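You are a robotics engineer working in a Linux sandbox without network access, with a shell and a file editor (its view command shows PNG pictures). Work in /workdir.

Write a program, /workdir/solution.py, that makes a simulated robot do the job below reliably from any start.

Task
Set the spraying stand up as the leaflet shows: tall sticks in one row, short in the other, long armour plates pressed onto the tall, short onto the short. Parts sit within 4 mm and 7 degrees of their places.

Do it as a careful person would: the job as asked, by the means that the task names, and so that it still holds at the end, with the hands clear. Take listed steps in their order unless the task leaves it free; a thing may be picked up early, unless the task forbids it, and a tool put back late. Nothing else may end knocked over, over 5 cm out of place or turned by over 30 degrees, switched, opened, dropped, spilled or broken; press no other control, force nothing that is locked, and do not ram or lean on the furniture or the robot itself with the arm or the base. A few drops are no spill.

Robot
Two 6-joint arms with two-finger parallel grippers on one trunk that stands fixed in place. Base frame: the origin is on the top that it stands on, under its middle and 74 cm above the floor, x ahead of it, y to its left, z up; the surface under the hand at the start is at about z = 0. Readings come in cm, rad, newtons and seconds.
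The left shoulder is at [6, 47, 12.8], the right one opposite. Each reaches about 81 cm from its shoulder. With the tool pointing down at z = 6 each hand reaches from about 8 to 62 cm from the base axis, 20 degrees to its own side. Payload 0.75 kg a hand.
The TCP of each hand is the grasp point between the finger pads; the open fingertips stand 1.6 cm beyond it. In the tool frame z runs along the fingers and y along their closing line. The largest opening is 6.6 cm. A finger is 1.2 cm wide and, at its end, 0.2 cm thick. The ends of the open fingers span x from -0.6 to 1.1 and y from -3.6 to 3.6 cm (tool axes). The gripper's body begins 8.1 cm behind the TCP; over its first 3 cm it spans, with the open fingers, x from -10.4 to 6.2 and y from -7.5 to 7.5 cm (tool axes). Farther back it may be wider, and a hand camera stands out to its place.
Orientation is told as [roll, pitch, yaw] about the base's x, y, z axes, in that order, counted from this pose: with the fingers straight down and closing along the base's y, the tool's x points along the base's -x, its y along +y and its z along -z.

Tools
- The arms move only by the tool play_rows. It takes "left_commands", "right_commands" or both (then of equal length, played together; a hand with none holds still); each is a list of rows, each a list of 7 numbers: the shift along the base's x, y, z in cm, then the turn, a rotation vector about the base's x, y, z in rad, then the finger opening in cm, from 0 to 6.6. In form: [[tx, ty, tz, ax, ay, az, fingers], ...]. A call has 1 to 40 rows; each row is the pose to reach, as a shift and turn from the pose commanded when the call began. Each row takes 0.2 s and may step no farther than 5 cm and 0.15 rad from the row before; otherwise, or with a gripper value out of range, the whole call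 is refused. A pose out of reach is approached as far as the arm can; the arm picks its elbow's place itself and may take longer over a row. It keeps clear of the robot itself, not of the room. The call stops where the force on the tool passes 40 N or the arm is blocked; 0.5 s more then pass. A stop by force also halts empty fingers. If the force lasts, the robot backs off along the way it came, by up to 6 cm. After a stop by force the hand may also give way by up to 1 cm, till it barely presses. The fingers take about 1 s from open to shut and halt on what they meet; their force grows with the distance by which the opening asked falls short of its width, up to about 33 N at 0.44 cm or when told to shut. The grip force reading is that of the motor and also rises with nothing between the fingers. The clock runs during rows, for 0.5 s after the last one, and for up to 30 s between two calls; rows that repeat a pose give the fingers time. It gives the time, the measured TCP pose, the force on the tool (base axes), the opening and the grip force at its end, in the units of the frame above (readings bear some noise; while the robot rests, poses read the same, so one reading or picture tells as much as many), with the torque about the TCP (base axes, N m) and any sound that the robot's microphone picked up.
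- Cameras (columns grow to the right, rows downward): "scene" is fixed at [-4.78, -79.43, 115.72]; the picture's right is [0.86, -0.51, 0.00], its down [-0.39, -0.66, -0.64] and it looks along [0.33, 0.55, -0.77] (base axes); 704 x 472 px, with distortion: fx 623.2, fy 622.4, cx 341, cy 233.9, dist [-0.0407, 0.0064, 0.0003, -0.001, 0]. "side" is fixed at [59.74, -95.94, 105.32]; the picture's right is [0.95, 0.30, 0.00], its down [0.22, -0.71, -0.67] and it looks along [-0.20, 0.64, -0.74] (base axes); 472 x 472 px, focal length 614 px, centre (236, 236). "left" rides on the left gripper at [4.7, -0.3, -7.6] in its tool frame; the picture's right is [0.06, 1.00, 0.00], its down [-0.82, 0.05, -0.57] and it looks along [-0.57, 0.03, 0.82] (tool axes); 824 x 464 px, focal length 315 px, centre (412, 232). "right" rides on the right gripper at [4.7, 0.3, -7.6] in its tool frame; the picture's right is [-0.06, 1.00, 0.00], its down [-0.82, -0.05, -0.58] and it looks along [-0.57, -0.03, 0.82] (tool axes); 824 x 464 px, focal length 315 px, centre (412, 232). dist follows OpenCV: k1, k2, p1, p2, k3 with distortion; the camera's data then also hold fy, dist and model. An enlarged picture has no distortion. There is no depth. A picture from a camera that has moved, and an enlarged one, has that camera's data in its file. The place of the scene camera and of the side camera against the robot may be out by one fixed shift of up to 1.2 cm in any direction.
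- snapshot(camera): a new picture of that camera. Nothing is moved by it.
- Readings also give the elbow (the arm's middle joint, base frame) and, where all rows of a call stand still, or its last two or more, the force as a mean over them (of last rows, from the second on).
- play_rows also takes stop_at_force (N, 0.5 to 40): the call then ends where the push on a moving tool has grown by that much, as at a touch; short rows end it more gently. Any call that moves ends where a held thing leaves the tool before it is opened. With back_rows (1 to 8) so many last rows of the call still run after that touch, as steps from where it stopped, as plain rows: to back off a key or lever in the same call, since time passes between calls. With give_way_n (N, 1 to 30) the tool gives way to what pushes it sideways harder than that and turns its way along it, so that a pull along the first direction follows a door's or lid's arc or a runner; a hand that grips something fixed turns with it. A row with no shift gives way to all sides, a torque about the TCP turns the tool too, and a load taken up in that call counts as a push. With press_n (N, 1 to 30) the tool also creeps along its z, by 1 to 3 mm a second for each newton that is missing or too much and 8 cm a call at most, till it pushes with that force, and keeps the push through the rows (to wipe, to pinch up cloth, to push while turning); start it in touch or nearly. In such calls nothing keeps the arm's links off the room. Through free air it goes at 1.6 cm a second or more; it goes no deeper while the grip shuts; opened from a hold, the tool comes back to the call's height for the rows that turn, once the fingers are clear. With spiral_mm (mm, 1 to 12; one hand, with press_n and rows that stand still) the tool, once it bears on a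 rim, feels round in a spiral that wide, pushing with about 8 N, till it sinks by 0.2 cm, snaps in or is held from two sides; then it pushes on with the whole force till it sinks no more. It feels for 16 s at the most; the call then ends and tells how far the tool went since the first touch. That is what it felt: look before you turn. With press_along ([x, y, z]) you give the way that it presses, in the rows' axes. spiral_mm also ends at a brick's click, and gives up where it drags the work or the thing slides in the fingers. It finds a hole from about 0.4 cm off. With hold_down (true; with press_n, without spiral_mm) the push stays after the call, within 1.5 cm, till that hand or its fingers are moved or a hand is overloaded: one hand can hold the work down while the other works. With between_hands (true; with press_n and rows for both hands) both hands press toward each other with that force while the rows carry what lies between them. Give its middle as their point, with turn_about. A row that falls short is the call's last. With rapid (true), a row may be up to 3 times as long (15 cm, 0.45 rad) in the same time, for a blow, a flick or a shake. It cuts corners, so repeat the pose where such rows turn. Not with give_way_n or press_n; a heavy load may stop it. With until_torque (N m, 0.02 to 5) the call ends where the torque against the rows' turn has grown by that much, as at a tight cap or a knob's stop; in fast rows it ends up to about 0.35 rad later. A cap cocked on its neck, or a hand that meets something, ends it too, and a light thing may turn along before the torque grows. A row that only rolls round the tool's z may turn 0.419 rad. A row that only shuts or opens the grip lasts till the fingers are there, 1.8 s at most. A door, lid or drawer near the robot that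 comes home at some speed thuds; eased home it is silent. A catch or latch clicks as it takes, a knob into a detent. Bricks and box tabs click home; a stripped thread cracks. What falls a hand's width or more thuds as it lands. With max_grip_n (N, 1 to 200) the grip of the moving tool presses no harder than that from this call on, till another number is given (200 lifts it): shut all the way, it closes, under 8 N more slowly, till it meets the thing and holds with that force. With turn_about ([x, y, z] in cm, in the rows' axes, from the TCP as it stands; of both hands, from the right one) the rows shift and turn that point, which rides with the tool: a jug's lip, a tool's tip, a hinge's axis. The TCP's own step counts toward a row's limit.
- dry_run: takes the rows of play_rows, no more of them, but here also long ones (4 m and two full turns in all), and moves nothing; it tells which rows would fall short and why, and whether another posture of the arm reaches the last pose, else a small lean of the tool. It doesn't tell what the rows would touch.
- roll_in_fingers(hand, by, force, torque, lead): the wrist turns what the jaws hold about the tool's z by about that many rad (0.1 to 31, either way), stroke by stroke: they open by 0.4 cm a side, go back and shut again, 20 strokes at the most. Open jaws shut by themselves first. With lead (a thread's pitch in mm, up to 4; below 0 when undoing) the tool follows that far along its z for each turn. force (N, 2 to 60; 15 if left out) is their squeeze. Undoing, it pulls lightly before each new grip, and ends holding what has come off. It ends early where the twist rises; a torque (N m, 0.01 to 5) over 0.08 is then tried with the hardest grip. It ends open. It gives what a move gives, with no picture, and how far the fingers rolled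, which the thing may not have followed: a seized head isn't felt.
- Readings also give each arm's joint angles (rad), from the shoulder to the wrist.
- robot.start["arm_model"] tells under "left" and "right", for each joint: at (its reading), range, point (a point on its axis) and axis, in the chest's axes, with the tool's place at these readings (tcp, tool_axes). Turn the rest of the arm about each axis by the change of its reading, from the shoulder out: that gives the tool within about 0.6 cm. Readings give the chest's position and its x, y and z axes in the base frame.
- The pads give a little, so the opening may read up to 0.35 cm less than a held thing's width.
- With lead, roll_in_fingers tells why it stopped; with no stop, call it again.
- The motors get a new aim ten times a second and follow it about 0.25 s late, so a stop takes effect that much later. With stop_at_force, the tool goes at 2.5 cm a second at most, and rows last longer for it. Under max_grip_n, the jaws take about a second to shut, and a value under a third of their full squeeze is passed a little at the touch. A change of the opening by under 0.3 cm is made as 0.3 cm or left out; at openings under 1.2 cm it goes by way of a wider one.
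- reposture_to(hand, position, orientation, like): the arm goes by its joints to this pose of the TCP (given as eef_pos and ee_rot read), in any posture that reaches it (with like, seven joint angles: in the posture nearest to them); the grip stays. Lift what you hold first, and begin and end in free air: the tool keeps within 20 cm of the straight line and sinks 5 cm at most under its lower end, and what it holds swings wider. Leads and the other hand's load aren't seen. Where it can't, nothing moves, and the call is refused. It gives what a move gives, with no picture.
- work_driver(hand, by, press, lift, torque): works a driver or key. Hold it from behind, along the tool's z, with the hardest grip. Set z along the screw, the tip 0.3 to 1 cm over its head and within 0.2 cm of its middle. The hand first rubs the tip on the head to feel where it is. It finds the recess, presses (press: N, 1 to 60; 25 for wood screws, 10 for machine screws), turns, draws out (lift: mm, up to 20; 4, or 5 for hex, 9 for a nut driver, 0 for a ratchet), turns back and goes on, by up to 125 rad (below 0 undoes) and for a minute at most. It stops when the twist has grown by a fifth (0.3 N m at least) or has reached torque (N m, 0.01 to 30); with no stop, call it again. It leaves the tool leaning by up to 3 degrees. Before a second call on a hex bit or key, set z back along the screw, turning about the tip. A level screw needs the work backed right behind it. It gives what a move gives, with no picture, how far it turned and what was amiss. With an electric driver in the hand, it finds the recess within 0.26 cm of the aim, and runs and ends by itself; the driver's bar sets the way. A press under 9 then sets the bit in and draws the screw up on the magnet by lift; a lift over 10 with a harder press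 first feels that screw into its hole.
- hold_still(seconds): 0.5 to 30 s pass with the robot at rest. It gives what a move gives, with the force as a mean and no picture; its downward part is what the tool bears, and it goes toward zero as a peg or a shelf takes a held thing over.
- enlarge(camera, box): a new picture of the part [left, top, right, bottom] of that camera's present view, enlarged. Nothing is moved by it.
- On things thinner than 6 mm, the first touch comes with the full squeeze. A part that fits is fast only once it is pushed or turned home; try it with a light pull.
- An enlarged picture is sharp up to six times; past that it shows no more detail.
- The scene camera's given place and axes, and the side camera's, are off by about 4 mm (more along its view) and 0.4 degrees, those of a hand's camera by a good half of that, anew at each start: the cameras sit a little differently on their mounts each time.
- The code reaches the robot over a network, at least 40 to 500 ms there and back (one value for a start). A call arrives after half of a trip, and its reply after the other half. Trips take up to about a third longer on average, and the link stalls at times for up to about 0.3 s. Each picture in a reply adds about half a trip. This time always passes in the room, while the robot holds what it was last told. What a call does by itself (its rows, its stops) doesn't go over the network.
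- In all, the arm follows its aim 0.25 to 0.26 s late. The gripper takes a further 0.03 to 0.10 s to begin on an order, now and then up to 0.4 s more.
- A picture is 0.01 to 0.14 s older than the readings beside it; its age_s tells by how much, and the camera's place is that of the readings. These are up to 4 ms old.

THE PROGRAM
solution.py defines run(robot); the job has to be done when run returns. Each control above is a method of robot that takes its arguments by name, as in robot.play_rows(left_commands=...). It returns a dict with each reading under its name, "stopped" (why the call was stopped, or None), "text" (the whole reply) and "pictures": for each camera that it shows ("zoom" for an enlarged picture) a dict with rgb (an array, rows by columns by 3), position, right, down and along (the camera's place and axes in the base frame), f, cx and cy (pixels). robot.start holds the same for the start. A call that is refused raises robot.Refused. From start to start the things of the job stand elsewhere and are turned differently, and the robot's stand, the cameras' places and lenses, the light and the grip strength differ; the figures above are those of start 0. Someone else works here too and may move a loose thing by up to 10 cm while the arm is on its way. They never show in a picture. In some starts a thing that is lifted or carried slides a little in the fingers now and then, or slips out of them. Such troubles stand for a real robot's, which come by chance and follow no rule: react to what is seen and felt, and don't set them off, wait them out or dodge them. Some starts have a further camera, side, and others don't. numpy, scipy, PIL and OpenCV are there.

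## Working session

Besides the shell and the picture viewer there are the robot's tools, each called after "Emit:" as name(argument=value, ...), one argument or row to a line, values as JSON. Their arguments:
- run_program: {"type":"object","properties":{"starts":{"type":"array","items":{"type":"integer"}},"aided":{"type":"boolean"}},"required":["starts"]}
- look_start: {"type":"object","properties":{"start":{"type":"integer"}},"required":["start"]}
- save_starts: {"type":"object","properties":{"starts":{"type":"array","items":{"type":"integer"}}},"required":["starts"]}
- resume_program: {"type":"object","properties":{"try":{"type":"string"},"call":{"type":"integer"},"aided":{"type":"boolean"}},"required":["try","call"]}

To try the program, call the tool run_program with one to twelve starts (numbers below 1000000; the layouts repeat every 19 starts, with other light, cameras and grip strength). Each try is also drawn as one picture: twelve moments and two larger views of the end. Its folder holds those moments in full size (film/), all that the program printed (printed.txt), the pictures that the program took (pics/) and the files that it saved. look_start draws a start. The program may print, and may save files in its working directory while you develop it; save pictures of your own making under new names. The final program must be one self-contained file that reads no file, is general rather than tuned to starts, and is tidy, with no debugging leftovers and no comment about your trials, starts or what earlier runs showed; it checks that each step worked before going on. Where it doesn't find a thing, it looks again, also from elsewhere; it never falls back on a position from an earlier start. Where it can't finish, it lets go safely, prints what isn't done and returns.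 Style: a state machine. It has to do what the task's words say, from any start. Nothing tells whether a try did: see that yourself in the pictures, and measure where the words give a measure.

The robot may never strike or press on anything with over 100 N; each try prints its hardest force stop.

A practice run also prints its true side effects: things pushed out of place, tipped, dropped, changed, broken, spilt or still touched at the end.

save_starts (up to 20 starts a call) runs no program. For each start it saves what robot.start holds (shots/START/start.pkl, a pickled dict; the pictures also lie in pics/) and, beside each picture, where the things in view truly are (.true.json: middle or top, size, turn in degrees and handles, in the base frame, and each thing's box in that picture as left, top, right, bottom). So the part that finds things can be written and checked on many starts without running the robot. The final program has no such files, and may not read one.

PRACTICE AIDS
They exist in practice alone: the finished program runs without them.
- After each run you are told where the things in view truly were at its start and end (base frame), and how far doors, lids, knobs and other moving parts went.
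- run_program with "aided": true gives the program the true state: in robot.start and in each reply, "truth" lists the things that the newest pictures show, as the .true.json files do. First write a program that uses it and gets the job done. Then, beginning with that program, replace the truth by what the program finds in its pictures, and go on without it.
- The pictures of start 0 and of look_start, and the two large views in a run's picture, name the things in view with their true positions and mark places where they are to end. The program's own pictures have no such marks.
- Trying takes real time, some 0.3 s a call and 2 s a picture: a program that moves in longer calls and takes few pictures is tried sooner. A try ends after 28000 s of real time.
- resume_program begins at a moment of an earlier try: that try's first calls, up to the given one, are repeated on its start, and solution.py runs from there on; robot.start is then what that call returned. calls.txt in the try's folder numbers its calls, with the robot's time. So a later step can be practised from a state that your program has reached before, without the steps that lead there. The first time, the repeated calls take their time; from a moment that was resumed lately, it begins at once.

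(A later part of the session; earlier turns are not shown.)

```bash
cd /workdir && cat src/25_arm.py src/80_hold.py
```

```text
# -------------------------------------------------------------------- arms

WIDE_OPEN = 6.6
FINGER_TIP = 1.65
TIPS = np.array([0.15, 0, FINGER_TIP])
# Cross-sections of a finger in tool axes: z, x from, x to, gap behind the pad, thickness.
FINGER = np.array([[FINGER_TIP, -0.35, 0.7, 0.0, 0.2], [0.0, -1.0, 0.95, 0.05, 0.9], [-2.0, -2.0, 1.45, 0.2, 1.8],
                   [-4.6, -3.2, 2.5, 0.4, 2.7], [-5.6, -3.0, 2.4, 0.4, 2.7]])
# Balls that cover the rest of the hand, in tool axes: x, y, z, radius.
HAND_BODY = np.array([[x, y, -8.6, 1.7] for x in (-1.4, 1.4) for y in np.linspace(-6.3, 6.3, 8)]
                     + [[4.8, y, -8.7, 1.9] for y in (-0.7, 0.7)] + [[3.2, 0, -11.0, 2.2]]
                     + [[x, 0, -11.7, 3.0] for x in (-4.5, -7.3, -10.0)]
                     + [[0, y, -12.0, 3.3] for y in (-2, 2)] + [[0, 0, -16.0, 3.5], [0, 0, -20.0, 4.0]])


def finger_corners(opening, side, sections=FINGER):
    return np.array([[x, side * (opening / 2 + y), z]
                     for z, x0, x1, y0, y1 in sections for x in (x0, x1) for y in (y0, y1)])


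def finger_skin():
    """Small balls spread over the surface of the shut finger on the +y side."""
    balls = []
    for z in (FINGER_TIP, 1.0, 0.3, -0.5, -1.3, -2.2, -3.3, -4.6, -6.2):
        x0, x1, y0, y1 = (np.interp(-z, -FINGER[:, 0], FINGER[:, k]) for k in range(1, 5))
        balls += [[x, y, z, 0.2 * ramp(-z, 0, 4)]
                  for x in np.linspace(x0, x1, int((x1 - x0) / 1.3) + 2) for y in (y0, y1)]
    return np.array(balls)


FINGER_SKIN = finger_skin()


def hand_balls(opening):
    finger = FINGER_SKIN + [0, opening / 2, 0, 0]
    return np.vstack([finger, finger * [1, -1, 1, 1], HAND_BODY])


class Arm:
    """One arm: where its hand truly is, and moves that allow for the joints' friction and give."""
    FRICTION = np.array([2.5, 10.5, 7.5, 3.0, 3.0, 2.5]) * 1e-3
    STICKING = np.array([0, 1, 1, 0, 0, 0])
    STIFFNESS = np.array([90, 280, 340, 60, 220, 50]) * 100.0

    def __init__(self, robot, name, calibration):
        self.robot, self.name, self.calibration = robot, name, calibration
        start = robot.start
        self.kin = Kinematics(start["arm_model"][name], np.array(start["chest position"]))
        self.side = np.sign(self.kin.shoulder[1])
        self.grip = WIDE_OPEN
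        self.snaps = self.looks = 0
        self.drift = 0.1
        self.read(start)
        self.eye = inv(self.kin.forward(self.q)) @ camera_pose(start["pictures"][name])
        self.command = self.q_seen = self.q

    def read(self, reply):
        angles = Rotation.from_euler("xyz", reply[self.name + "_ee_rot"]).as_matrix()
        q = self.kin.inverse(pose(reply[self.name + "_eef_pos"], angles @ tool_rotation(0)))
        joints = np.array(reply[self.name + "_joint angles"])[Kinematics.MOVING]
        self.q = (q + joints) / 2 if np.all(np.abs(q - joints) < 0.02) else joints
        self.opening = reply[self.name + "_opening"]
        self.snaps += "snap" in str(reply.get("heard", ""))

    def read_camera(self, camera):
        """Takes the joints' state from a picture's camera pose, and averages the camera's place on the hand."""
        self.looks += 1
        if self.looks < 6:
            self.eye = nudged(self.eye, offset(self.eye, inv(self.kin.forward(self.q)) @ camera) / (self.looks + 1))
        q = self.kin.inverse(camera @ inv(self.eye))
        self.q = q if np.all(np.abs(q - self.q) < 0.02) else self.q
        self.calibration.forget_play(self.name, self.q - self.q_seen)
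        self.q_seen = self.q

    def _bias(self, q, errors):
        C = Calibration
        return errors[..., C.OFFSET] + errors[..., C.PLAY] + errors[..., C.SAG] * self.kin.gravity_arms(q)

    def tool_at(self, q, errors=None):
        """The true tool pose at these joint readings."""
        errors = self.calibration.errors(self.name) if errors is None else errors
        T = self.kin.forward(q + self._bias(q, errors))
        T[..., :3, 3] += errors[..., Calibration.BASE]
        return T

    def camera_in_tool(self, errors=None):
        errors = self.calibration.errors(self.name) if errors is None else errors
        return nudged(self.eye, errors[Calibration.EYE])

    @property
    def tool(self):
        return self.tool_at(self.q)

    def joints_for(self, T):
        """The joint readings at which the tool truly has the poses T."""
        errors = self.calibration.errors(self.name)
        q = self.kin.inverse(shifted(np.asarray(T), -errors[Calibration.BASE]))
        return q - self._bias(q - errors[Calibration.OFFSET], errors)

    def bones(self, q):
        """The true tool poses, and the places of shoulder, elbow and wrist."""
        errors = self.calibration.errors(self.name)
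        tools, points, _ = self.kin.chain(q + self._bias(q, errors))
        return shifted(tools, errors[Calibration.BASE]), points[..., [1, 2, 4], :] + errors[Calibration.BASE]

    def play(self, commands):
        """Sends joint commands as rows; returns why the call stopped, or None."""
        origin, poses = self.kin.forward(self.command), self.kin.forward(commands)
        rows = np.c_[poses[:, :3, 3] - origin[:3, 3], rotvec(poses[:, :3, :3] @ origin[:3, :3].T),
                     np.full(len(poses), self.grip)]
        reply = self.robot.play_rows(**{self.name + "_commands": rows.tolist()})
        self.read(reply)
        stopped = reply["stopped"] or next((reply[key] for key in reply if "out of reach" in key), None)
        self.command = self.q if stopped else commands[-1]
        return stopped

    def run(self, commands):
        for part in np.array_split(np.array(commands), -(-len(commands) // 22)):
            stopped = self.play(part)
            if stopped:
                raise Trouble(f"the {self.name} arm was stopped: {stopped}")

    def _eased(self, a, b, speed):
        """Joint commands from a to b, gentle at both ends and within the limits of a row."""
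        poses = self.kin.forward(np.linspace(a, b, 21))
        shift = np.linalg.norm(np.diff(poses[:, :3, 3], axis=0), axis=1).max() * 20
        turn = np.linalg.norm(rotvec(poses[1:, :3, :3] @ poses[:-1, :3, :3].swapaxes(1, 2)), axis=1).max() * 20
        count = max(1, int(np.ceil(max(shift / speed, turn / 0.135))))
        pace = np.ones(1) if count == 1 else np.r_[0.5, np.ones(count - 1), 0.5]
        return list(a + (np.cumsum(pace) / pace.sum())[:, None] * (b - a))

    def move(self, waypoints, speed=4.0):
        """Moves through joint waypoints, each command leading its goal by the joint's friction."""
        if not np.all(np.isfinite(waypoints)):
            raise Trouble(f"a pose is out of the {self.name} arm's reach")
        start = q = self.q
        lead, commands = self.command - q, []
        for goal in waypoints:
            command = q + lead
            lead = lead + (np.sign(goal - q) * self.FRICTION - lead) * ramp(np.abs(goal - q), 0.0008, 0.003)
            commands += self._eased(command, goal + lead, speed)
            q = goal
        lead = lead * self.STICKING
        self.run(commands + commands[-1:] + [q + lead])
        lag = np.clip(self.command - self.q, -self.FRICTION, self.FRICTION)
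        self.command = self.q + np.where(np.abs(q - start) > 0.015, lead, lag)

    def glide(self, T, speed=1.5):
        """Moves the tool straight to the pose T."""
        start, way = self.tool, offset(self.tool, T)
        count = int(np.ceil(max(np.linalg.norm(way[:3]) / 1.5, np.linalg.norm(way[3:]) / 0.1, 1)))
        self.move(self.joints_for([nudged(start, way * k / count) for k in range(1, count + 1)]), speed)

    def _levers(self, point):
        """How a point of the tool moves with each joint."""
        tool, pivots, axes = self.kin.chain(self.q)
        return np.cross(axes, apply(tool, point) - pivots).T

    def _sidestep(self, point, target):
        """The change, in the joints that stick least, that brings a point of the tool plumb over target."""
        ease = np.array([1.0, 0.0, 0.0, 1.5, 2.0, 0.0])
        J = self._levers(point)[:2] * ease
        return ease * (J.T @ np.linalg.solve(J @ J.T + 9 * np.eye(2), (target - apply(self.tool, point))[:2]))

    def trim(self, point, target, tolerance=0.1):
        for _ in range(3):
            if np.linalg.norm((target - apply(self.tool, point))[:2]) > tolerance:
                self.move([self.q + self._sidestep(point, target)], speed=1.0)

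    def creep(self, point, target, stride=0.5):
        """Takes a point of the tool up or down to target in short steps that keep it plumb; stops if held up.

        On its way down the arm drifts towards its shoulder, so each step aims farther out by what the last ones missed.
        """
        way, stalls = np.sign(target[2] - apply(self.tool, point)[2]), 0
        outward = (way < 0) * unit((target - self.kin.shoulder) * [1, 1, 0])
        while stalls < 2:
            height = apply(self.tool, point)[2]
            left = way * (target[2] - height)
            if left < 0.12:
                break
            step = left / np.ceil(left / stride) + 0.2 * (stalls > 0 and left > 0.45)
            here, there = self.joints_for([self.tool, shifted(self.tool, way * step * EZ)])
            self.move([self.q + there - here + 0.8 * self._sidestep(point, target + self.drift * outward)], speed=0.6)
            self.drift = np.clip(self.drift + 0.5 * (target - apply(self.tool, point)) @ outward, -0.1, 0.4)
            stalls = 0 if way * (apply(self.tool, point)[2] - height) > 0.3 * step else stalls + 1

    def settle(self, T, point, speed=1.0):
        """Glides to the pose T and brings a point of the tool to its place there; returns the miss."""
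        target = apply(T, point)
        for _ in range(2):
            self.glide(T, speed)
            if abs(apply(self.tool, point)[2] - target[2]) < 0.12:
                break
        self.trim(point, target)
        if abs(apply(self.tool, point)[2] - target[2]) > 0.22:
            self.creep(point, target)
        if apply(self.tool, point)[2] - target[2] > 0.12:
            self.relax()
        return np.linalg.norm(apply(self.tool, point) - target)

    def push(self, point, height, forces):
        """Presses a point of the tool down on something about so high, by each force in turn, and keeps it plumb."""
        tool, start, levers = self.kin.forward(self.q), apply(self.tool, point), self._levers(point)
        aside, drop = np.zeros(2), min(height - start[2], 0)
        for force in forces:
            give = -levers[2] * force / self.STIFFNESS
            command = (self.kin.inverse(shifted(tool, np.r_[aside, drop]))
                       + give + np.tanh(give / self.FRICTION) * self.FRICTION)
            self.run([(command + self.command) / 2, command, command])
            yield force
            gone = apply(self.tool, point) - start
            aside, drop = aside - 0.5 * gone[:2], gone[2]

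    def relax(self):
        self.run(self._eased(self.command, self.q, 1.5))

        self.grip = float(min(opening, WIDE_OPEN))
        self.run([self.command] * 3)


# ------------------------------------------------------- a part in the fingers

class Hold:
    """A part between the fingers; T is its pose in the tool's axes."""
    PADS = pose((0.15, 0, 0.9))

    def __init__(self, arm, part, width):
        self.arm, self.part, self.kind, self.width = arm, part, part.kind, width
        self.T = inv(arm.tool) @ part.T
        self.T[1, 3] = 0.0
        if isinstance(self.kind, Stick):
            axis = unit(self.T[:3, 2] * [1, 0, 1])
            self.T[:3, :3] = np.c_[np.cross(EY, axis), EY, axis]
            self.pinch = apply(self.T, apply(inv(self.T), self.PADS[:3, 3]) * EZ)
        self.taken = self.T
        self.attempts, self.snaps = 0, arm.snaps

    @property
    def snapped(self):
        """Whether the part has been heard to click home."""
        return self.arm.snaps > self.snaps

    @property
    def lost(self):
        return self.arm.opening < 0.6

    @property
    def square(self):
        """Whether the opening is what the part's width lets expect."""
        return abs(self.arm.opening + 0.12 - self.width) < 0.14

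    @property
    def firm(self):
        """Whether the part is held so that it can be mounted."""
        return isinstance(self.kind, Stick) or (abs(self.T[1, 1]) > np.cos(7 * DEG) and self.T[2, 2] < -0.5
                                                and abs(apply(inv(self.T), self.PADS[:3, 3])[0]) < 1.0)

    @property
    def foot(self):
        """The middle of the part's underside, in the tool's axes."""
        return apply(self.T, -self.kind.half * EZ)

    def balls(self):
        own = np.c_[apply(self.T, self.kind.balls[:, :3]), self.kind.balls[:, 3]]
        return np.vstack([hand_balls(self.width), own])

    def _fit_stick(self, view):
        """A stick slides along itself and swings about the pads: its coloured run tells how far."""
        kind = self.kind
        across, _, along = apply(inv(self.T), self.pinch)
        start, pinch = view.tool @ self.T @ pose(across * EX), along * EZ
        fit = fit_pose(kind, start, [view], start @ pose(pinch), (1e-3, 0.25, 1e-3, 3 * DEG, 1e-3, 1e-3), (0.3, 0.15))
        if not view.shows(apply(fit.T, kind.low * EZ)):
            return fit
        pivot = fit.T @ pose(pinch)
        turns, slides = (grid.ravel() for grid in np.meshgrid(np.arange(-40, 40.1, 1) * DEG, np.arange(-3, 3, 0.1)))
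        depths = np.array([-0.4, -0.2, -0.1, 0.1, 0.2, 0.4, 0.8, 1.5])
        front = np.sign(apply(inv(pivot), view.eye)[0]) * 0.4
        probes = np.array([(front, y, z) for y in (-0.45, 0.45) for z in np.r_[kind.low + depths, kind.high - depths]])
        points = apply(pivot, (probes - pinch + slides[:, None, None] * EZ) @ rot(np.outer(turns, EY)).swapaxes(1, 2))
        wrong = np.where(view.shows(points), np.abs(view.colour_at(kind.colour, points) - np.tile(depths > 0, 4)), 0.15)
        k = np.argmin(wrong.sum(1) + 0.6 * np.abs(slides) + 3 * np.abs(turns))
        frame = pivot @ pose(rotation=rot(EY * turns[k]))
        sigma = (0.2, 0.25, 0.5, 3 * DEG, 10 * DEG, 1e-3)
        return fit_pose(kind, frame @ pose(slides[k] * EZ - pinch), [view], frame, sigma, (0.25, 0.12, 0.12))

    def _fit_plate(self, view):
        pads = view.tool @ self.PADS
        askew = 1.5 * DEG if self.square else 15 * DEG
        sigma = (0.25, 0.1 if self.square else 0.25, 0.25, askew, 8 * DEG, askew)

        def fitted(step):
            start = nudged(pads, np.array(step, float)) @ inv(self.PADS) @ self.taken
            return fit_pose(self.kind, start, [view], pads, sigma, (0.4, 0.2, 0.1))

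        fit = fitted([0] * 6)
        if fit.found < 0.9:
            steps = [(x, 0, z, 0, turn * DEG, 0) for x in (-0.7, 0, 0.7) for z in (-0.7, 0, 0.7)
                     for turn in (-25, 0, 25)]
            other = max(map(fitted, steps), key=lambda fit: fit.found * fit.seen)
            if other.found * other.seen > fit.found * fit.seen + 0.15:
                fit, self.taken = other, inv(view.tool) @ other.T
        return fit

    def measure(self, view, world):
        """Fits the part's pose in the fingers anew, and hides it in the view; tells whether it showed."""
        whole = copy.copy(view)
        whole.masks = dict(view.masks, free=np.pad(~view.blank()[2:-2, 2:-2], 2))
        sight = world.sight(whole, apply(view.tool, self.T[:3, 3]), self.kind.half.max() + 4) or whole
        fit = self._fit_stick(sight) if isinstance(self.kind, Stick) else self._fit_plate(sight)
        stick_stays = isinstance(self.kind, Stick) and is_near(view.tool @ self.T, fit.T, 0.15, 2 * DEG)
        shown = fit.found > (0.25 if stick_stays else 0.5)
        if shown:
            self.T = inv(view.tool) @ fit.T
        box = apply(view.tool @ self.T, CORNERS * (self.kind.half + 0.3))
        view.masks["free"] = view.masks["free"] & ~view.silhouette(box)
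        return shown
```

```bash
cd /workdir && grep -n "" runs/043_start163/trace.txt | sed -n '96,149p' | cut -c1-220; cat dev/u2.py; cat dev/sheet.py; tail -3 runs/043_start163/calls.txt; ls runs/043_start163
```

```text
96:ALIGN>INSERT call 338-341 look 95 t None cpu 1.0 
97:INSERT>RELEASE call 341-345 look 96 t 651.8 cpu 0.2 
98:RELEASE>CHECK call 345-347 look 96 t 656.9 cpu 0.0 
99:CHECK>CHOOSE call 347-348 look 97 t None cpu 1.5 
100:CHOOSE>APPROACH call 348-348 look 97 t None cpu 0.2 right short stick [ 44.34 -27.95   4.63] z[ 0. -0.  1.] w1.2 -> 6 cost 2.5 z[ 0.35  0.2  -0.91]
101:APPROACH>GRIP call 348-350 look 98 t None cpu 0.2 
102:GRIP>CARRY call 350-360 look 99 t 678.9 cpu 0.3 
103:CARRY>ALIGN call 360-362 look 100 t 684.1 cpu 0.3 
104:ALIGN>INSERT call 362-365 look 102 t None cpu 0.7 
105:INSERT>RELEASE call 365-369 look 103 t 692.5 cpu 0.2 
106:RELEASE>CHECK call 369-371 look 103 t 697.3 cpu 0.0 
107:CHECK>CHOOSE call 371-372 look 104 t None cpu 1.5 [ 0.03  0.01 -0.01 -0.54 -0.17 -0.19]False
108:CHOOSE>APPROACH call 372-372 look 104 t None cpu 0.1 right short stick [ 44.28 -22.93   4.64] z[-0. -0.  1.] w1.2 -> 5 cost 2.3 z[ 0.23  0.13 -0.96]
109:APPROACH>GRIP call 372-374 look 105 t None cpu 0.4 
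110:GRIP>CARRY call 374-382 look 106 t 716.6 cpu 0.2 
111:CARRY>ALIGN call 382-384 look 107 t 721.2 cpu 0.2 
112:ALIGN>INSERT call 384-388 look 109 t None cpu 2.9 
113:INSERT>RELEASE call 388-391 look 110 t 731.9 cpu 0.2 
114:RELEASE>CHECK call 391-393 look 110 t 736.5 cpu 0.0 
115:CHECK>CHOOSE call 393-394 look 111 t None cpu 0.2 [-0.    0.02  0.   -0.51 -0.16 -0.26]False
116:CHOOSE>APPROACH call 394-394 look 111 t None cpu 3.1 left short stick [43.56  5.    3.79] z[ 0.9   0.44 -0.  ] w1.2 -> [27.54 -4.07  1.4 ] cost 33.8 z[ 0.54  0.02 -0.84]
117:APPROACH>GRIP call 394-398 look 112 t None cpu 0.5 
118:GRIP>CARRY call 398-409 look 113 t 768.1 cpu 0.3 
119:## Could not bring the part over its place: the left arm was stopped: stopped in row 4 (left hand): the held thing left the tool; the commanded pose is now the measured one
120:CARRY>RECOVER call 409-411 look 114 t 771.7 cpu 1.4 
121:RECOVER>CHOOSE call 411-413 look 115 t None cpu 0.7 
122:CHOOSE>APPROACH call 413-413 look 115 t None cpu 3.3 left short stick [41.61  6.96  3.8 ] z[ 0.93  0.37 -0.  ] w1.2 -> [27.54 -4.07  1.4 ] cost 32.8 z[ 0.16  0.06 -0.98]
123:APPROACH>GRIP call 413-415 look 116 t None cpu 2.0 
124:GRIP>CARRY call 415-424 look 117 t 797.2 cpu 0.4 
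125:CARRY>ALIGN call 424-427 look 118 t 804.7 cpu 1.1 
126:ALIGN>CARRY call 427-428 look 119 t None cpu 3.3 
127:CARRY>ALIGN call 428-430 look 120 t 810.5 cpu 0.2 
128:ALIGN>SET_DOWN call 430-431 look 121 t None cpu 1.8 
129:SET_DOWN>RELEASE call 431-435 look 121 t 819.3 cpu 0.0 
130:RELEASE>CHECK call 435-437 look 121 t 824.0 cpu 0.0 
131:CHECK>CHOOSE call 437-438 look 122 t None cpu 1.3 
132:CHOOSE>APPROACH call 438-438 look 122 t None cpu 0.7 right short stick [27.45 -4.07  1.4 ] z[ 0.48 -0.88 -0.  ] w1.2 -> 4 cost 6.0 z[-0.3   0.54 -0.79]
133:APPROACH>GRIP call 438-441 look 123 t None cpu 0.4 
134:GRIP>CARRY call 441-446 look 124 t 844.6 cpu 0.4 
135:CARRY>ALIGN call 446-449 look 125 t 851.1 cpu 0.2 
136:ALIGN>INSERT call 449-453 look 127 t None cpu 1.1 
137:INSERT>RELEASE call 453-457 look 128 t 861.1 cpu 0.2 
138:RELEASE>CHECK call 457-459 look 128 t 865.3 cpu 0.0 
139:CHECK>CHOOSE call 459-460 look 129 t None cpu 1.5 [-0.06 -0.25 -0.09 -0.33 -0.06 -0.37]False
140:CHOOSE>APPROACH call 460-460 look 129 t None cpu 1.3 right short plate [ 24.5  -30.45   1.42] z[-0.  0.  1.] w1.8 -> [24.5   0.9   1.45] cost 4.8 z[ 0. -0. -1.]
141:APPROACH>GRIP call 460-462 look 130 t None cpu 1.6 
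142:GRIP>CARRY call 462-467 look 131 t 883.2 cpu 0.5 
143:CARRY>ALIGN call 467-469 look 132 t 887.3 cpu 0.1 
144:ALIGN>SET_DOWN call 469-470 look 133 t None cpu 0.5 
145:SET_DOWN>RELEASE call 470-474 look 133 t 894.2 cpu 0.0 
146:RELEASE>CHECK call 474-476 look 133 t 899.3 cpu 0.0 
147:CHECK>CHOOSE call 476-477 look 134 t None cpu 0.6 
148:CHOOSE>APPROACH call 477-477 look 134 t None cpu 0.1 left short plate [24.39  0.88  1.43] z[0. 0. 1.] w1.8 -> 7 cost 2.7 z[-0. -0. -1.]
149:APPROACH>GRIP call 477-480 look 135 t None cpu 0.9 
from lv import *
C=pickle.load(open(f'/workdir/runs/{sys.argv[1]}/calls.pkl','rb'));lo,hi=int(sys.argv[2]),int(sys.argv[3]);P=np.array(eval(sys.argv[4]));R=float(sys.argv[5]) if len(sys.argv)>5 else 1.5;last=set()
for i in range(lo,hi):
    f,k,r=C[i];h='left' if 'left_commands' in k else 'right'
    s=set((t['name'][0]+t['name'].split()[-1][0],*t['centre'],t['tilt'],t['yaw']) for t in r.get('truth') or [] if np.linalg.norm(np.array(t['centre'][:2])-P)<R)
    if f=='play_rows':print(i,h[0],*(r.get(h+k,'') for k in('_eef_pos','_force','_opening')),r.get('heard',''),(r['stopped'] or '')[:20],sorted(s-last))
    else: print(i,f,r.get('heard',''))
    last=s
import sys,cv2,numpy as np,glob,os
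run=sys.argv[1];ids=[int(x) for x in sys.argv[2].split(',')];cols=int(sys.argv[3]) if len(sys.argv)>3 else 3
ims=[]
for i in ids:
    f=[g for g in glob.glob(f'/workdir/runs/{run}/pics/*.png') if int(os.path.basename(g).split('_')[0])==i][0]
    im=cv2.imread(f)[0:400,112:712];cv2.putText(im,os.path.basename(f)[:-4],(5,20),0,0.7,(0,255,255),2);ims.append(im)
while len(ims)%cols: ims.append(0*ims[0])
S=np.vstack([np.hstack(ims[k:k+cols]) for k in range(0,len(ims),cols)])
s=min(1,1600/S.shape[1]);cv2.imwrite('/workdir/v/sheet.png',cv2.resize(S,None,fx=s,fy=s,interpolation=cv2.INTER_AREA))
654 1220.7 s play_rows
655 1220.9 s snapshot
656 1227.0 s play_rows
calls.pkl
calls.txt
film
film.png
log.pkl
pics
printed.txt
solution.py
trace.txt
```

```bash
cd /workdir && cat src/60_world.py
```

```text
# -------------------------------------------------------------------- world

class World:
    """What is known of the table: its fixtures, the loose parts and the parts on the stand."""
    TABLE_LOW, TABLE_HIGH = np.array([2.0, -58.0]), np.array([66.0, 58.0])
    ARM_BASE_HALF, MAST_HALF = (10.0, 10.0, 1.2), (5.0, 5.0, 3.0)
    ARM_BASE_GUARD, MAST_GUARD = (11.3, 11.1, 8.7), (6.3, 6.3, 6.9)

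    def __init__(self, calibration, mat, arms):
        self.calibration, self.mat, self.arms = calibration, mat, arms
        self.racks = {}
        self.leaflet = None
        self.loose = []
        self.mounted = {}
        self.failed_grasps = []
        self.cells = np.mgrid[self.TABLE_LOW[0]:self.TABLE_HIGH[0]:2.5, self.TABLE_LOW[1]:self.TABLE_HIGH[1]:2.5,
                              0:1].reshape(3, -1).T
        self.unseen, self.doubts = np.zeros((2, len(self.cells)))

    def seat(self, kind, hole):
        """The pose in which a part belongs."""
        return self.calibration.stand @ flat_pose(*HOLES[hole, :2], 90 * DEG, STAND_TOP + kind.seat)

    def grounds(self):
        """The boxes on which parts can lie."""
        stand = self.calibration.stand
        table = pose((40, 0, -5)), (200, 200, 5)
        boxes = [table, (self.mat, (*MAT_HALF, MAT_TOP)), (stand, (*STAND_HALF, STAND_TOP))]
        for side in (-1, 1):
            boxes.append((stand @ pose((side * (STAND_HALF[0] + 0.6), 0, 1.3)), (0.6, 2.7, 0.6)))
            boxes.append((stand @ pose((0, side * (STAND_HALF[1] + 0.6), 1.3)), (2.7, 0.6, 0.6)))
        return boxes + [(rack, RACK_HALF) for rack in self.racks.values()]

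    def _leaflet_card(self, begin=-1.0):
        """The leaflet's face from so far above its foot; until it is found, one that may be anywhere behind the mat."""
        foot = self.mat @ pose((MAT_HALF[0] + 2, 0, 0)) if self.leaflet is None else self.leaflet
        width = LEAFLET_WIDTH + (20 if self.leaflet is None else 1)
        slope = pose((0, 0, 0.5), rot(-EY * LEAFLET_SLOPE))
        half = (LEAFLET_LENGTH - begin) / 2
        return foot @ slope @ pose((begin + half, 0, -1.5)), (half, width / 2, 1.5)

    def fixtures(self):
        boxes = [self._leaflet_card(), (pose((0, 0, 3)), self.MAST_HALF), (pose((0, 0, 60)), (2.5, 2.5, 60))]
        for x, y, _ in (arm.kin.shoulder for arm in self.arms):
            boxes += [(pose((x, y, 1.2)), self.ARM_BASE_HALF), (pose((x, y, 7)), (6, 6, 7))]
        return boxes

    def guards(self):
        """The boxes round the robot's body that its controller lets no hand enter, going by its own readings."""
        return [(pose(), self.MAST_GUARD)] + [(pose(arm.kin.shoulder * [1, 1, 0]), half) for arm in self.arms
                                              for half in (self.ARM_BASE_GUARD, (5.8, 5.8, 17.0))]

    def part_boxes(self, without=None):
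        return [(part.T, part.kind.half) for part in [*self.loose, *self.mounted.values()] if part is not without]

    def solids(self, without=None):
        return Solids(self.grounds() + self.fixtures() + self.part_boxes(without))

    def is_ready(self, kind, place):
        """Whether a part can go there now: the place is free and, on the stand, a plate finds its stick."""
        bare = isinstance(kind, Plate) and place.mount and (kind.stick, place.mount[1]) not in self.mounted
        return not bare and self.is_free(kind, place.T)

    def is_free(self, kind, T, only=None):
        """Whether a part could take this pose without touching a loose one, or only this one."""
        boxes = [(part.T, part.kind.half) for part in self.loose if only in (None, part)]
        return not boxes or (Solids(boxes).distance(apply(T, kind.balls[:, :3])) - kind.balls[:, 3]).min() > -0.35

    def open_places(self, kind):
        """The places on the stand that still wait for a part of this kind."""
        return [Place(self.seat(kind, hole), mount=(kind, hole)) for hole in STEPS[kind]
                if (kind, hole) not in self.mounted]

    def free_spots(self, kind):
        """A few points on the mat, between the arms, with room round them for a part."""
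        spots = apply(self.mat, [(x, y, MAT_TOP + 1) for x in (-11, -8, -5) for y in np.arange(-20, 21, 2.5)])
        room = Solids(self.grounds()[2:] + self.part_boxes()).distance(spots) - kind.half.max()
        merit = np.where(room > 1.2, np.minimum(room, 3.5) - 0.25 * np.abs(spots[:, 1]), -np.inf)
        for _ in range(3):
            if np.isfinite(merit.max()):
                spot = spots[merit.argmax()]
                merit[np.linalg.norm(spots - spot, axis=1) < 4.5] = -np.inf
                yield spot

    def holes_for(self, kind):
        """The open places of this kind on the stand and, for a stick, those in the racks."""
        holes = [hole for rack in self.racks.values() for hole in apply(rack, RACK_HOLES) if isinstance(kind, Stick)]
        places = [Place(pose(hole + kind.seat * EZ), in_hole=True) for hole in holes] + self.open_places(kind)
        return [place for place in places if self.is_ready(kind, place)]

    def resting_places(self, kind, upright=False):
        """Where a part can be put down for the time being: in empty holes and on the mat."""
        places = [Place(place.T, in_hole=True) for place in self.holes_for(kind) if isinstance(kind, Stick)]
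        places += [Place(pose((*spot[:2], MAT_TOP + np.abs(rest[2]) @ kind.half), rot(EZ * yaw * DEG) @ rest))
                   for spot in self.free_spots(kind) for rest in kind.RESTS
                   for yaw in range(0, 180 if rest[2, 2] > 0.9 else 360, 30)]
        places.sort(key=lambda place: place.T[2, 2] < 0.9)
        return [place for place in places if place.T[2, 2] > 0.9 or not upright]

    def skew(self, mount):
        """By how much a mounted part was last seen turned out of line."""
        return offset(self.seat(*mount), self.mounted[mount].T)[5]

    def missing(self, kind):
        """How many parts of this kind are neither mounted nor known to lie somewhere."""
        return len(self.open_places(kind)) - sum(part.kind is kind for part in self.loose)

    def suspect(self, point=None):
        """Marks the table as worth another search: most of all round this point, else round the mat."""
        self.cells[:, 2] = Solids(self.grounds()).height(self.cells) + 0.8
        if point is None:
            away = np.linalg.norm(np.maximum(np.abs(apply(inv(self.mat), self.cells))[:, :2] - MAT_HALF, 0), axis=1)
        else:
            away = np.linalg.norm(self.cells[:, :2] - point[:2], axis=1)
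        exposed = Solids(self.fixtures()).hit(self.cells + 40 * EZ, -EZ) > 40
        self.unseen = np.maximum(self.unseen, exposed / (1 + (away / 9) ** 2) ** 1.5)

    def forget(self, part):
        if part in self.loose:
            self.loose.remove(part)
            self.suspect(part.centre)

    def strike_off(self, mount):
        """Notes that a mounted part is gone from its place."""
        if mount in self.mounted:
            self.suspect(self.mounted.pop(mount).centre)

    def _cover(self, view):
        rays = self.cells - view.eye
        around = view.shows(self.cells + circle(np.zeros(3), 2.0, 6)[0][:, None]).mean(0)
        shown = around ** 2 * view.shows(self.cells) * (self.solids().hit(view.eye, rays) > 1)
        self.unseen *= 1 - 0.95 * shown * ramp(rays @ view.T[:3, 2], 55, 20) * steepness(view.eye, self.cells)

    def sight(self, view, centre, radius, without=None):
        """The view cropped to a place, with all that stands before it masked out; None if out of the picture."""
        crop = view.cropped(centre, radius)
        if crop is not None:
            grid, (height, width) = crop.pixel_grid(3), crop.rgb.shape[:2]
            rays = unit(crop.rays(grid))
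            depth = self.solids(without).hit(crop.eye, rays)
            nearer = depth < rays @ (centre - crop.eye)
            met = crop.eye + np.where(nearer, depth, 0)[..., None] * rays
            table_behind = np.any(np.abs(apply(inv(self.mat), crop.on_level(grid, 0.0))[..., :2]) > MAT_HALF, -1)
            hidden = (nearer & (met[..., 2] > centre[2] - 0.2) & (np.linalg.norm(met - centre, axis=-1) > 1.0)
                      & (table_behind | (met[..., 2] > MAT_TOP + 0.1)))
            bare = depth >= Solids(self.grounds()).hit(crop.eye, rays)
            hidden, bare = (mask.repeat(3, 0).repeat(3, 1)[:height, :width] for mask in (hidden, bare))
            crop.masks["free"][hidden] = 0
            crop.masks["bare"] = grown(bare.astype(np.uint8) * 255, -3)
        return crop

    def sight_of(self, view, part, share=0.7):
        """The same for a part; None unless this share of it shows."""
        sight = self.sight(view, part.centre, max(np.linalg.norm(part.kind.half), 2.5) + 0.6, part)
        shown = sight is not None and sight.shows(part.kind.core(part.T)).mean() > share
        return sight if shown else None

    def is_sunk(self, kind, T):
        """Whether this is a stick with its whole peg in a hole."""
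        tip = apply(T, -kind.half * EZ)
        return isinstance(kind, Stick) and T[2, 2] > PLUMB and Solids(self.grounds()).height(tip) - tip[2] > 1.1

    def fit_resting(self, kind, T, sights):
        """Fits a part that is mounted, stands or leans in a hole, stands or lies on the ground, or leans on an edge."""
        centre, grounds = T[:3, 3], Solids(self.grounds())
        if isinstance(kind, Plate) and centre[2] > STAND_TOP + kind.seat - 1:
            return fit_pose(kind, T, sights, pose(centre), (0.3, 0.3, 0.2, 2 * DEG, 2 * DEG, 0.5))
        if isinstance(kind, Stick) and T[2, 2] > PLUMB:
            foot = pose((*centre[:2], grounds.height(centre)))
            start = shifted(foot, (kind.seat if self.is_sunk(kind, T) else kind.half[2]) * EZ)
            return fit_pose(kind, start, sights, foot, (0.7, 0.7, 0.1, DEG, DEG, 1e-3))
        if isinstance(kind, Stick) and T[2, 2] > STEEP:
            rim = T @ pose((kind.CAUGHT - kind.half[2]) * EZ)
            return fit_pose(kind, T, sights, rim, (0.1, 0.1, 0.2, 5 * DEG, 5 * DEG, 1e-3))
        levels = grounds.height(apply(T, LATTICE * (kind.half + 0.4)))
        ground = levels[np.abs(levels - centre[2] + kind.depth(T)).argmin()]
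        level = pose(centre, kind.levelled(T[:3, :3]))
        leaning = np.ptp(levels) > 0.1 and not is_near(T, level, 1, 6 * DEG)
        T, give = (T, 7 * DEG) if leaning else (level, 0.7 * DEG)
        for _ in range(1 + leaning):
            T = shifted(T, (ground + kind.depth(T) - T[2, 3]) * EZ)
            fit = fit_pose(kind, T, sights, pose(T[:3, 3]), (2, 2, 0.04 + 0.06 * leaning, give, give, 0.5))
            T = fit.T
        return fit

    def _is_borne(self, fit):
        """Whether a loose part could rest like that: not sunk in the ground, and with something under its middle."""
        if fit.T[2, 3] > STAND_TOP + fit.kind.seat - 1 or (isinstance(fit.kind, Stick) and fit.T[2, 2] > STEEP):
            return True
        points = apply(fit.T, LATTICE * fit.kind.half)
        gaps = Solids(self.grounds()).distance(points)
        feet = points[gaps < 0.3, :2] - fit.T[:2, 3]
        return gaps.min() > -0.35 and len(feet) > 0 and (feet @ compass(8).T).max(0).min() > -0.3

    def _best_fit(self, guesses, sights):
        """The likeliest of these guesses, fitted."""
        fits = [self.fit_resting(kind, T, sights) for kind, T in guesses]
        weights = np.array([min(sight.scale_at(fits[0].T[:3, 3]), 20) for sight in sights]) ** 2
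        costs = [np.average([fit.kind.mismatch(sight, fit.T) for sight in sights], weights=weights)
                 - 0.3 * fit.found + 0.3 * (not self._is_borne(fit)) + 0.03 * fit.kind.oddness(fit.T) for fit in fits]
        return fits[np.argmin(costs)]

    def _unexplained(self, view, colour, without=None):
        """The view with all masked out that known things account for; the leaflet's margin is plain grey."""
        known, rest = view.blank(), copy.copy(view)
        for T, half in [self._leaflet_card(-1.0 if colour == "grey" else 3.0)] + self.part_boxes(without):
            view.silhouette(apply(T, np.mgrid[-1:1:9j, -1:1:9j, -1:1:2j].reshape(3, -1).T * half), known)
        for hole in apply(self.calibration.stand, HOLES):
            view.silhouette(circle(hole, RING_RADIUS + 0.1, 10)[0], known)
        rest.masks = dict(view.masks, free=view.masks["free"] & ~grown(known, 1))
        return rest

    def _blobs(self, view, colour):
        """Outlines of the patches of this colour, and the ground under each."""
        patches = (view.masks[colour] & view.masks["free"] > 127).astype(np.uint8)
        grounds = Solids([(shifted(T, 0.6 * EZ), half) for T, half in self.grounds()])
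        for contour in cv2.findContours(grown(grown(patches, -1), 1), cv2.RETR_EXTERNAL, cv2.CHAIN_APPROX_NONE)[0]:
            blob = contour[:, 0].astype(float)
            ray = view.rays(blob.mean(0))
            if ray[2] > -0.3 * np.linalg.norm(ray):
                continue
            point = view.eye + grounds.hit(view.eye, ray) * ray
            scale = view.scale_at(point)
            if (scale > 6 and 0.7 < cv2.contourArea(contour) / scale ** 2 < 22
                    and np.all(point[:2] > self.TABLE_LOW) and np.all(point[:2] < self.TABLE_HIGH)):
                yield blob, point

    def _stick_guesses(self, view, point, kind):
        """The likeliest poses of a stick that shows before this point: lying, on its peg, or in a hole."""
        grounds, taken = Solids(self.grounds()), {hole for _, hole in self.mounted}
        holes = [hole for k, hole in enumerate(apply(self.calibration.stand, HOLES)) if k not in taken]
        holes += [hole for rack in self.racks.values() for hole in apply(rack, RACK_HOLES)]
        near = [hole for hole in holes
                if np.linalg.norm(np.cross(hole + kind.half * EZ - point, unit(view.eye - point))) < kind.half[2] + 1]
        in_hole = [kind.guess_in_hole(view, near)] if near else []
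        return [*kind.guesses(view, point, grounds), kind.guess_on_peg(view, point, grounds), *in_hole]

    def _guesses(self, view, blob, point, colour):
        """The likeliest kinds and poses for a blob: flat on each level near it, or leaning from one to another."""
        kinds = [kind for kind in STEPS if kind.colour == colour]
        if isinstance(kinds[0], Stick):
            return [(kinds[0], T) for T in self._stick_guesses(view, point, kinds[0])]
        ring, _, outward = circle(point, 2.2, 24)
        levels = Solids(self.grounds()).height(ring).round(1)
        supports = [(level, np.eye(3)) for level in np.unique(levels)]
        if len(supports) > 1:
            axis = unit(np.cross(levels @ outward, EZ))
            supports += [(levels.min(), rot(axis * lean * DEG)) for lean in (13, 27)]
        guesses = []
        for ground, tilt in supports:
            ranked = sorted(guesses_from_blob(view, blob, ground, tilt, kinds), key=lambda guess: guess[0])
            guesses += [guess for guess in ranked if guess[0] < ranked[0][0] + 0.1][:8]
        return [(kind, T) for error, kind, T in guesses if error < 0.35]

    @staticmethod
    def _credible(fit, sight):
        return fit.seen > 0.55 and fit.found > 0.55 and fit.kind.shows_in(sight, fit.T)

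    def study(self, part, view):
        """Judges anew what a loose part is and how it lies; tells whether it is there and known well enough."""
        sight = self.sight_of(view, part)
        if sight is None:
            return isinstance(part.kind, Stick) and part.best_scale > 10
        guesses = [(part.kind, part.T)]
        if not self.is_sunk(part.kind, part.T):
            rest = self._unexplained(view, part.kind.colour, part)
            for blob, point in self._blobs(rest, part.kind.colour):
                gap = point - part.centre
                steep = isinstance(part.kind, Stick) and part.upright
                if np.linalg.norm(np.cross(gap, unit(view.eye - point)) if steep else gap) < 2:
                    guesses += self._guesses(rest, blob, point, part.kind.colour)
        sights = [sight] + part.sights
        fit = self._best_fit(guesses, sights)
        if not self._credible(fit, sight) and part.sights:
            sights = [sight]
            fit = self._best_fit(guesses, sights)
        if not self._credible(fit, sight):
            return False
        part.kind, part.T = fit.kind, closest_twin(fit.kind, fit.T, part.T)
        part.sights = sights[:1] + sorted(sights[1:], key=lambda old: -old.scale_at(part.centre))[:2]
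        return True

    def _fit_seated(self, kind, seat, sight):
        """Fits a plate on its pin, however it is turned there, or a stick in its hole, even if it leans."""
        if isinstance(kind, Plate):
            return self._best_fit([(kind, seat @ flat_pose(0, 0, turn * DEG))
                                   for turn in (0, -20, 20, -45, 45, 70, -70)], [sight])
        plumb, other = (self.fit_resting(kind, T, [sight])
                        for T in (seat, kind.guess_in_hole(sight, [apply(seat, -kind.seat * EZ)])))
        return other if other.found > plumb.found + 0.12 and self._credible(other, sight) else plumb

    def verify(self, mount, view):
        """Whether the view shows a mounted part well, and at its place; one that is plainly gone is struck off."""
        part, seat = self.mounted[mount], self.seat(*mount)
        part.T = seat @ flat_pose(0, 0, self.skew(mount))
        sight, plate = self.sight_of(view, part), isinstance(part.kind, Plate)
        if sight is None or sight.scale_at(part.centre) < 10 or (plate and steepness(view.eye, part.centre) < 0.75):
            return False
        fit = self._fit_seated(part.kind, seat, sight)
        if self._credible(fit, sight) and np.linalg.norm(fit.T[:3, 3] - seat[:3, 3]) < 0.7:
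            part.T = closest_twin(part.kind, fit.T, seat)
            return True
        if part.kind.presence(sight, seat) < 0.3:
            self.strike_off(mount)
        return False

    def _presence(self, view, part, share=0.7):
        """How much of a part shows its colour where it should be, and the sight; nan where the view can't tell."""
        sight = self.sight_of(view, part, share)
        if sight is None or sight.scale_at(part.centre) < 6 or part.kind.end_on(part.T, view.eye):
            return np.nan, None
        return part.kind.presence(sight, part.T), sight

    def _scan_seats(self, view):
        """Keeps track of the bare sticks on the stand, and finds parts that got into a hole or onto a pin unnoticed."""
        for (kind, hole), part in list(self.mounted.items()):
            if isinstance(kind, Stick) and sum(other == hole for _, other in self.mounted) == 1:
                presence, sight = self._presence(view, part, share=0.45)
                if presence < 0.28 or (presence < 0.65 and self._fit_seated(kind, part.T, sight).T[2, 2] < PLUMB):
                    self.strike_off((kind, hole))
        for kind in STEPS:
            for place in self.holes_for(kind) if self.missing(kind) > 0 else []:
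                presence, sight = self._presence(view, Part(kind, place.T))
                if presence > (0.6 if isinstance(kind, Stick) else 0.4):
                    fit = self._fit_seated(kind, place.T, sight)
                    self._add(fit, sight, place.mount if fit.T[2, 2] > PLUMB else None)

    def scan(self, view):
        """Drops the parts that are gone, refines the loose ones that show well and adds new ones."""
        self._cover(view)
        for part in list(self.loose):
            presence, sight = self._presence(view, part)
            if presence < 0.15:
                self.forget(part)
            elif sight:
                closer = sight.scale_at(part.centre) > (0.8 if isinstance(part.kind, Plate) else 1.5) * part.best_scale
                if closer or len(part.sights) < 2:
                    self.study(part, view)
        self._scan_seats(view)
        for colour in [kind.colour for kind in (TALL_STICK, SHORT_STICK) if self.missing(kind) > 0] + [Plate.colour]:
            rest = self._unexplained(view, colour)
            for blob, point in self._blobs(rest, colour):
                guesses = self._guesses(rest, blob, point, colour)
                sight = self.sight(view, point, 3.0 if colour == "grey" else 6.0) if guesses else None
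                if sight is not None:
                    self._add(self._best_fit(guesses, [sight]), sight)

    def add_rack(self, kind, rack, views):
        """Takes in a rack and the sticks that stand in it, and sets the rack right by them."""
        self.racks[kind] = rack
        parts = [Part(kind, pose(hole + kind.seat * EZ)) for hole in apply(rack, RACK_HOLES)]
        self.loose += parts
        shifts = []
        for part in parts:
            sights = [sight for sight in (self.sight_of(view, part) for view in views) if sight is not None]
            part.sights = sorted(sights, key=lambda sight: -sight.scale_at(part.centre))[:3]
            if part.sights:
                fit = self.fit_resting(kind, part.T, part.sights)
                shifts.append(fit.T[:3, 3] - part.centre)
                part.T = fit.T
        if shifts:
            self.racks[kind] = shifted(rack, np.median(shifts, 0) * [1, 1, 0])

    def _add(self, fit, sight, mount=None):
        """Takes in a new part; if it does not show well enough, its place is marked for a closer look."""
        if Solids(self.part_boxes() + self.fixtures()).distance(fit.kind.core(fit.T)).min() < -0.1:
            return
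        part = Part(fit.kind, fit.T, [sight])
        vague = isinstance(fit.kind, Plate) and (fit.seen < 0.75 or fit.found < 0.7 or not self._is_borne(fit))
        if vague or not self._credible(fit, sight):
            cell = np.linalg.norm(self.cells - part.centre, axis=1).argmin()
            self.doubts[cell] += 1
            self.unseen[cell] += (3 + 17 * ramp(fit.found, 0.4, 0.9)) / self.doubts[cell] ** 2
        elif mount:
            self.mounted[mount] = part
        else:
            self.loose.append(part)
```

```bash
cd /workdir/dev && python u2.py 043_start163 334 349 38,4 8 | cut -c1-260; ls ../runs/043_start163/pics | sed -n '95,102p'; python sheet.py 043_start163 $(ls ../runs/043_start163/pics | grep png | sed -n '97,102p' | cut -d_ -f1 | sed 's/^0*//' | paste -sd,) 3
```

```text
334 r [44.29, -34.05, 7.42] [-0.2, 1.3, -4.8] 1.04   [('lp', 44.2, 2.8, 11.2, 0, -90.0), ('lp', 44.2, 8.2, 11.2, 0, 90.0), ('ss', 38.8, 8.2, 5.0, 0, -29.0), ('ts', 44.2, 2.8, 6.5, 0, -105.0), ('ts', 44.2, 8.2, 6.5, 0, -102.0)]
335 r [44.5, -34.01, 9.56] [2.2, 1.4, -3.2] 1.04   []
336 snapshot 
337 r [38.88, 2.53, 9.11] [1.6, 1.6, 2.7] 1.04   [('ss', 38.7, 2.9, 8.1, 1, -75.0)]
338 snapshot 
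339 r [39.01, 2.26, 8.0] [-2.0, -2.9, 0.1] 1.04   [('ss', 38.8, 2.6, 7.0, 1, -75.0)]
340 snapshot 
341 r [38.94, 2.39, 7.13] [-0.6, 1.0, 4.1] 1.04   [('ss', 38.8, 2.7, 6.1, 1, -74.0)]
342 r [38.94, 2.42, 6.28] [-0.7, 0.9, 3.8] 1.04   [('ss', 38.8, 2.8, 5.2, 1, -74.0)]
343 snapshot 
344 r [39.1, 2.51, 6.0] [-6.0, -6.8, 8.7] 1.04   [('ss', 38.9, 2.9, 5.0, 3, -74.0)]
345 r [39.1, 2.51, 6.0] [-1.0, -2.4, -0.6] 2.74   [('lp', 44.2, 2.7, 11.2, 0, -90.0), ('lp', 44.2, 8.2, 11.2, 0, 91.0), ('ss', 38.9, 8.1, 5.0, 3, 81.0), ('ss', 43.5, 3.9, 3.8, 90, 115.0), ('ts', 44.2, 2.7, 6.5, 0, -104.0), ('ts', 44.2, 8.1, 6.5, 0, -101.0)]
346 r [37.29, 1.41, 9.59] [4.6, 8.4, -2.9] 2.74   [('lp', 44.2, 2.8, 11.2, 0, -89.0), ('lp', 44.3, 8.1, 11.2, 0, 91.0), ('ss', 38.9, 8.2, 5.0, 0, 84.0), ('ts', 44.2, 2.8, 6.5, 0, -104.0), ('ts', 44.3, 8.1, 6.5, 0, -102.0)]
347 snapshot 
348 r [42.12, -30.05, 11.13] [0.8, 0.4, 2.8] 2.74   []
163_right.json
163_right.png
165_right.json
165_right.png
169_right.json
169_right.png
175_right.json
175_right.png
```

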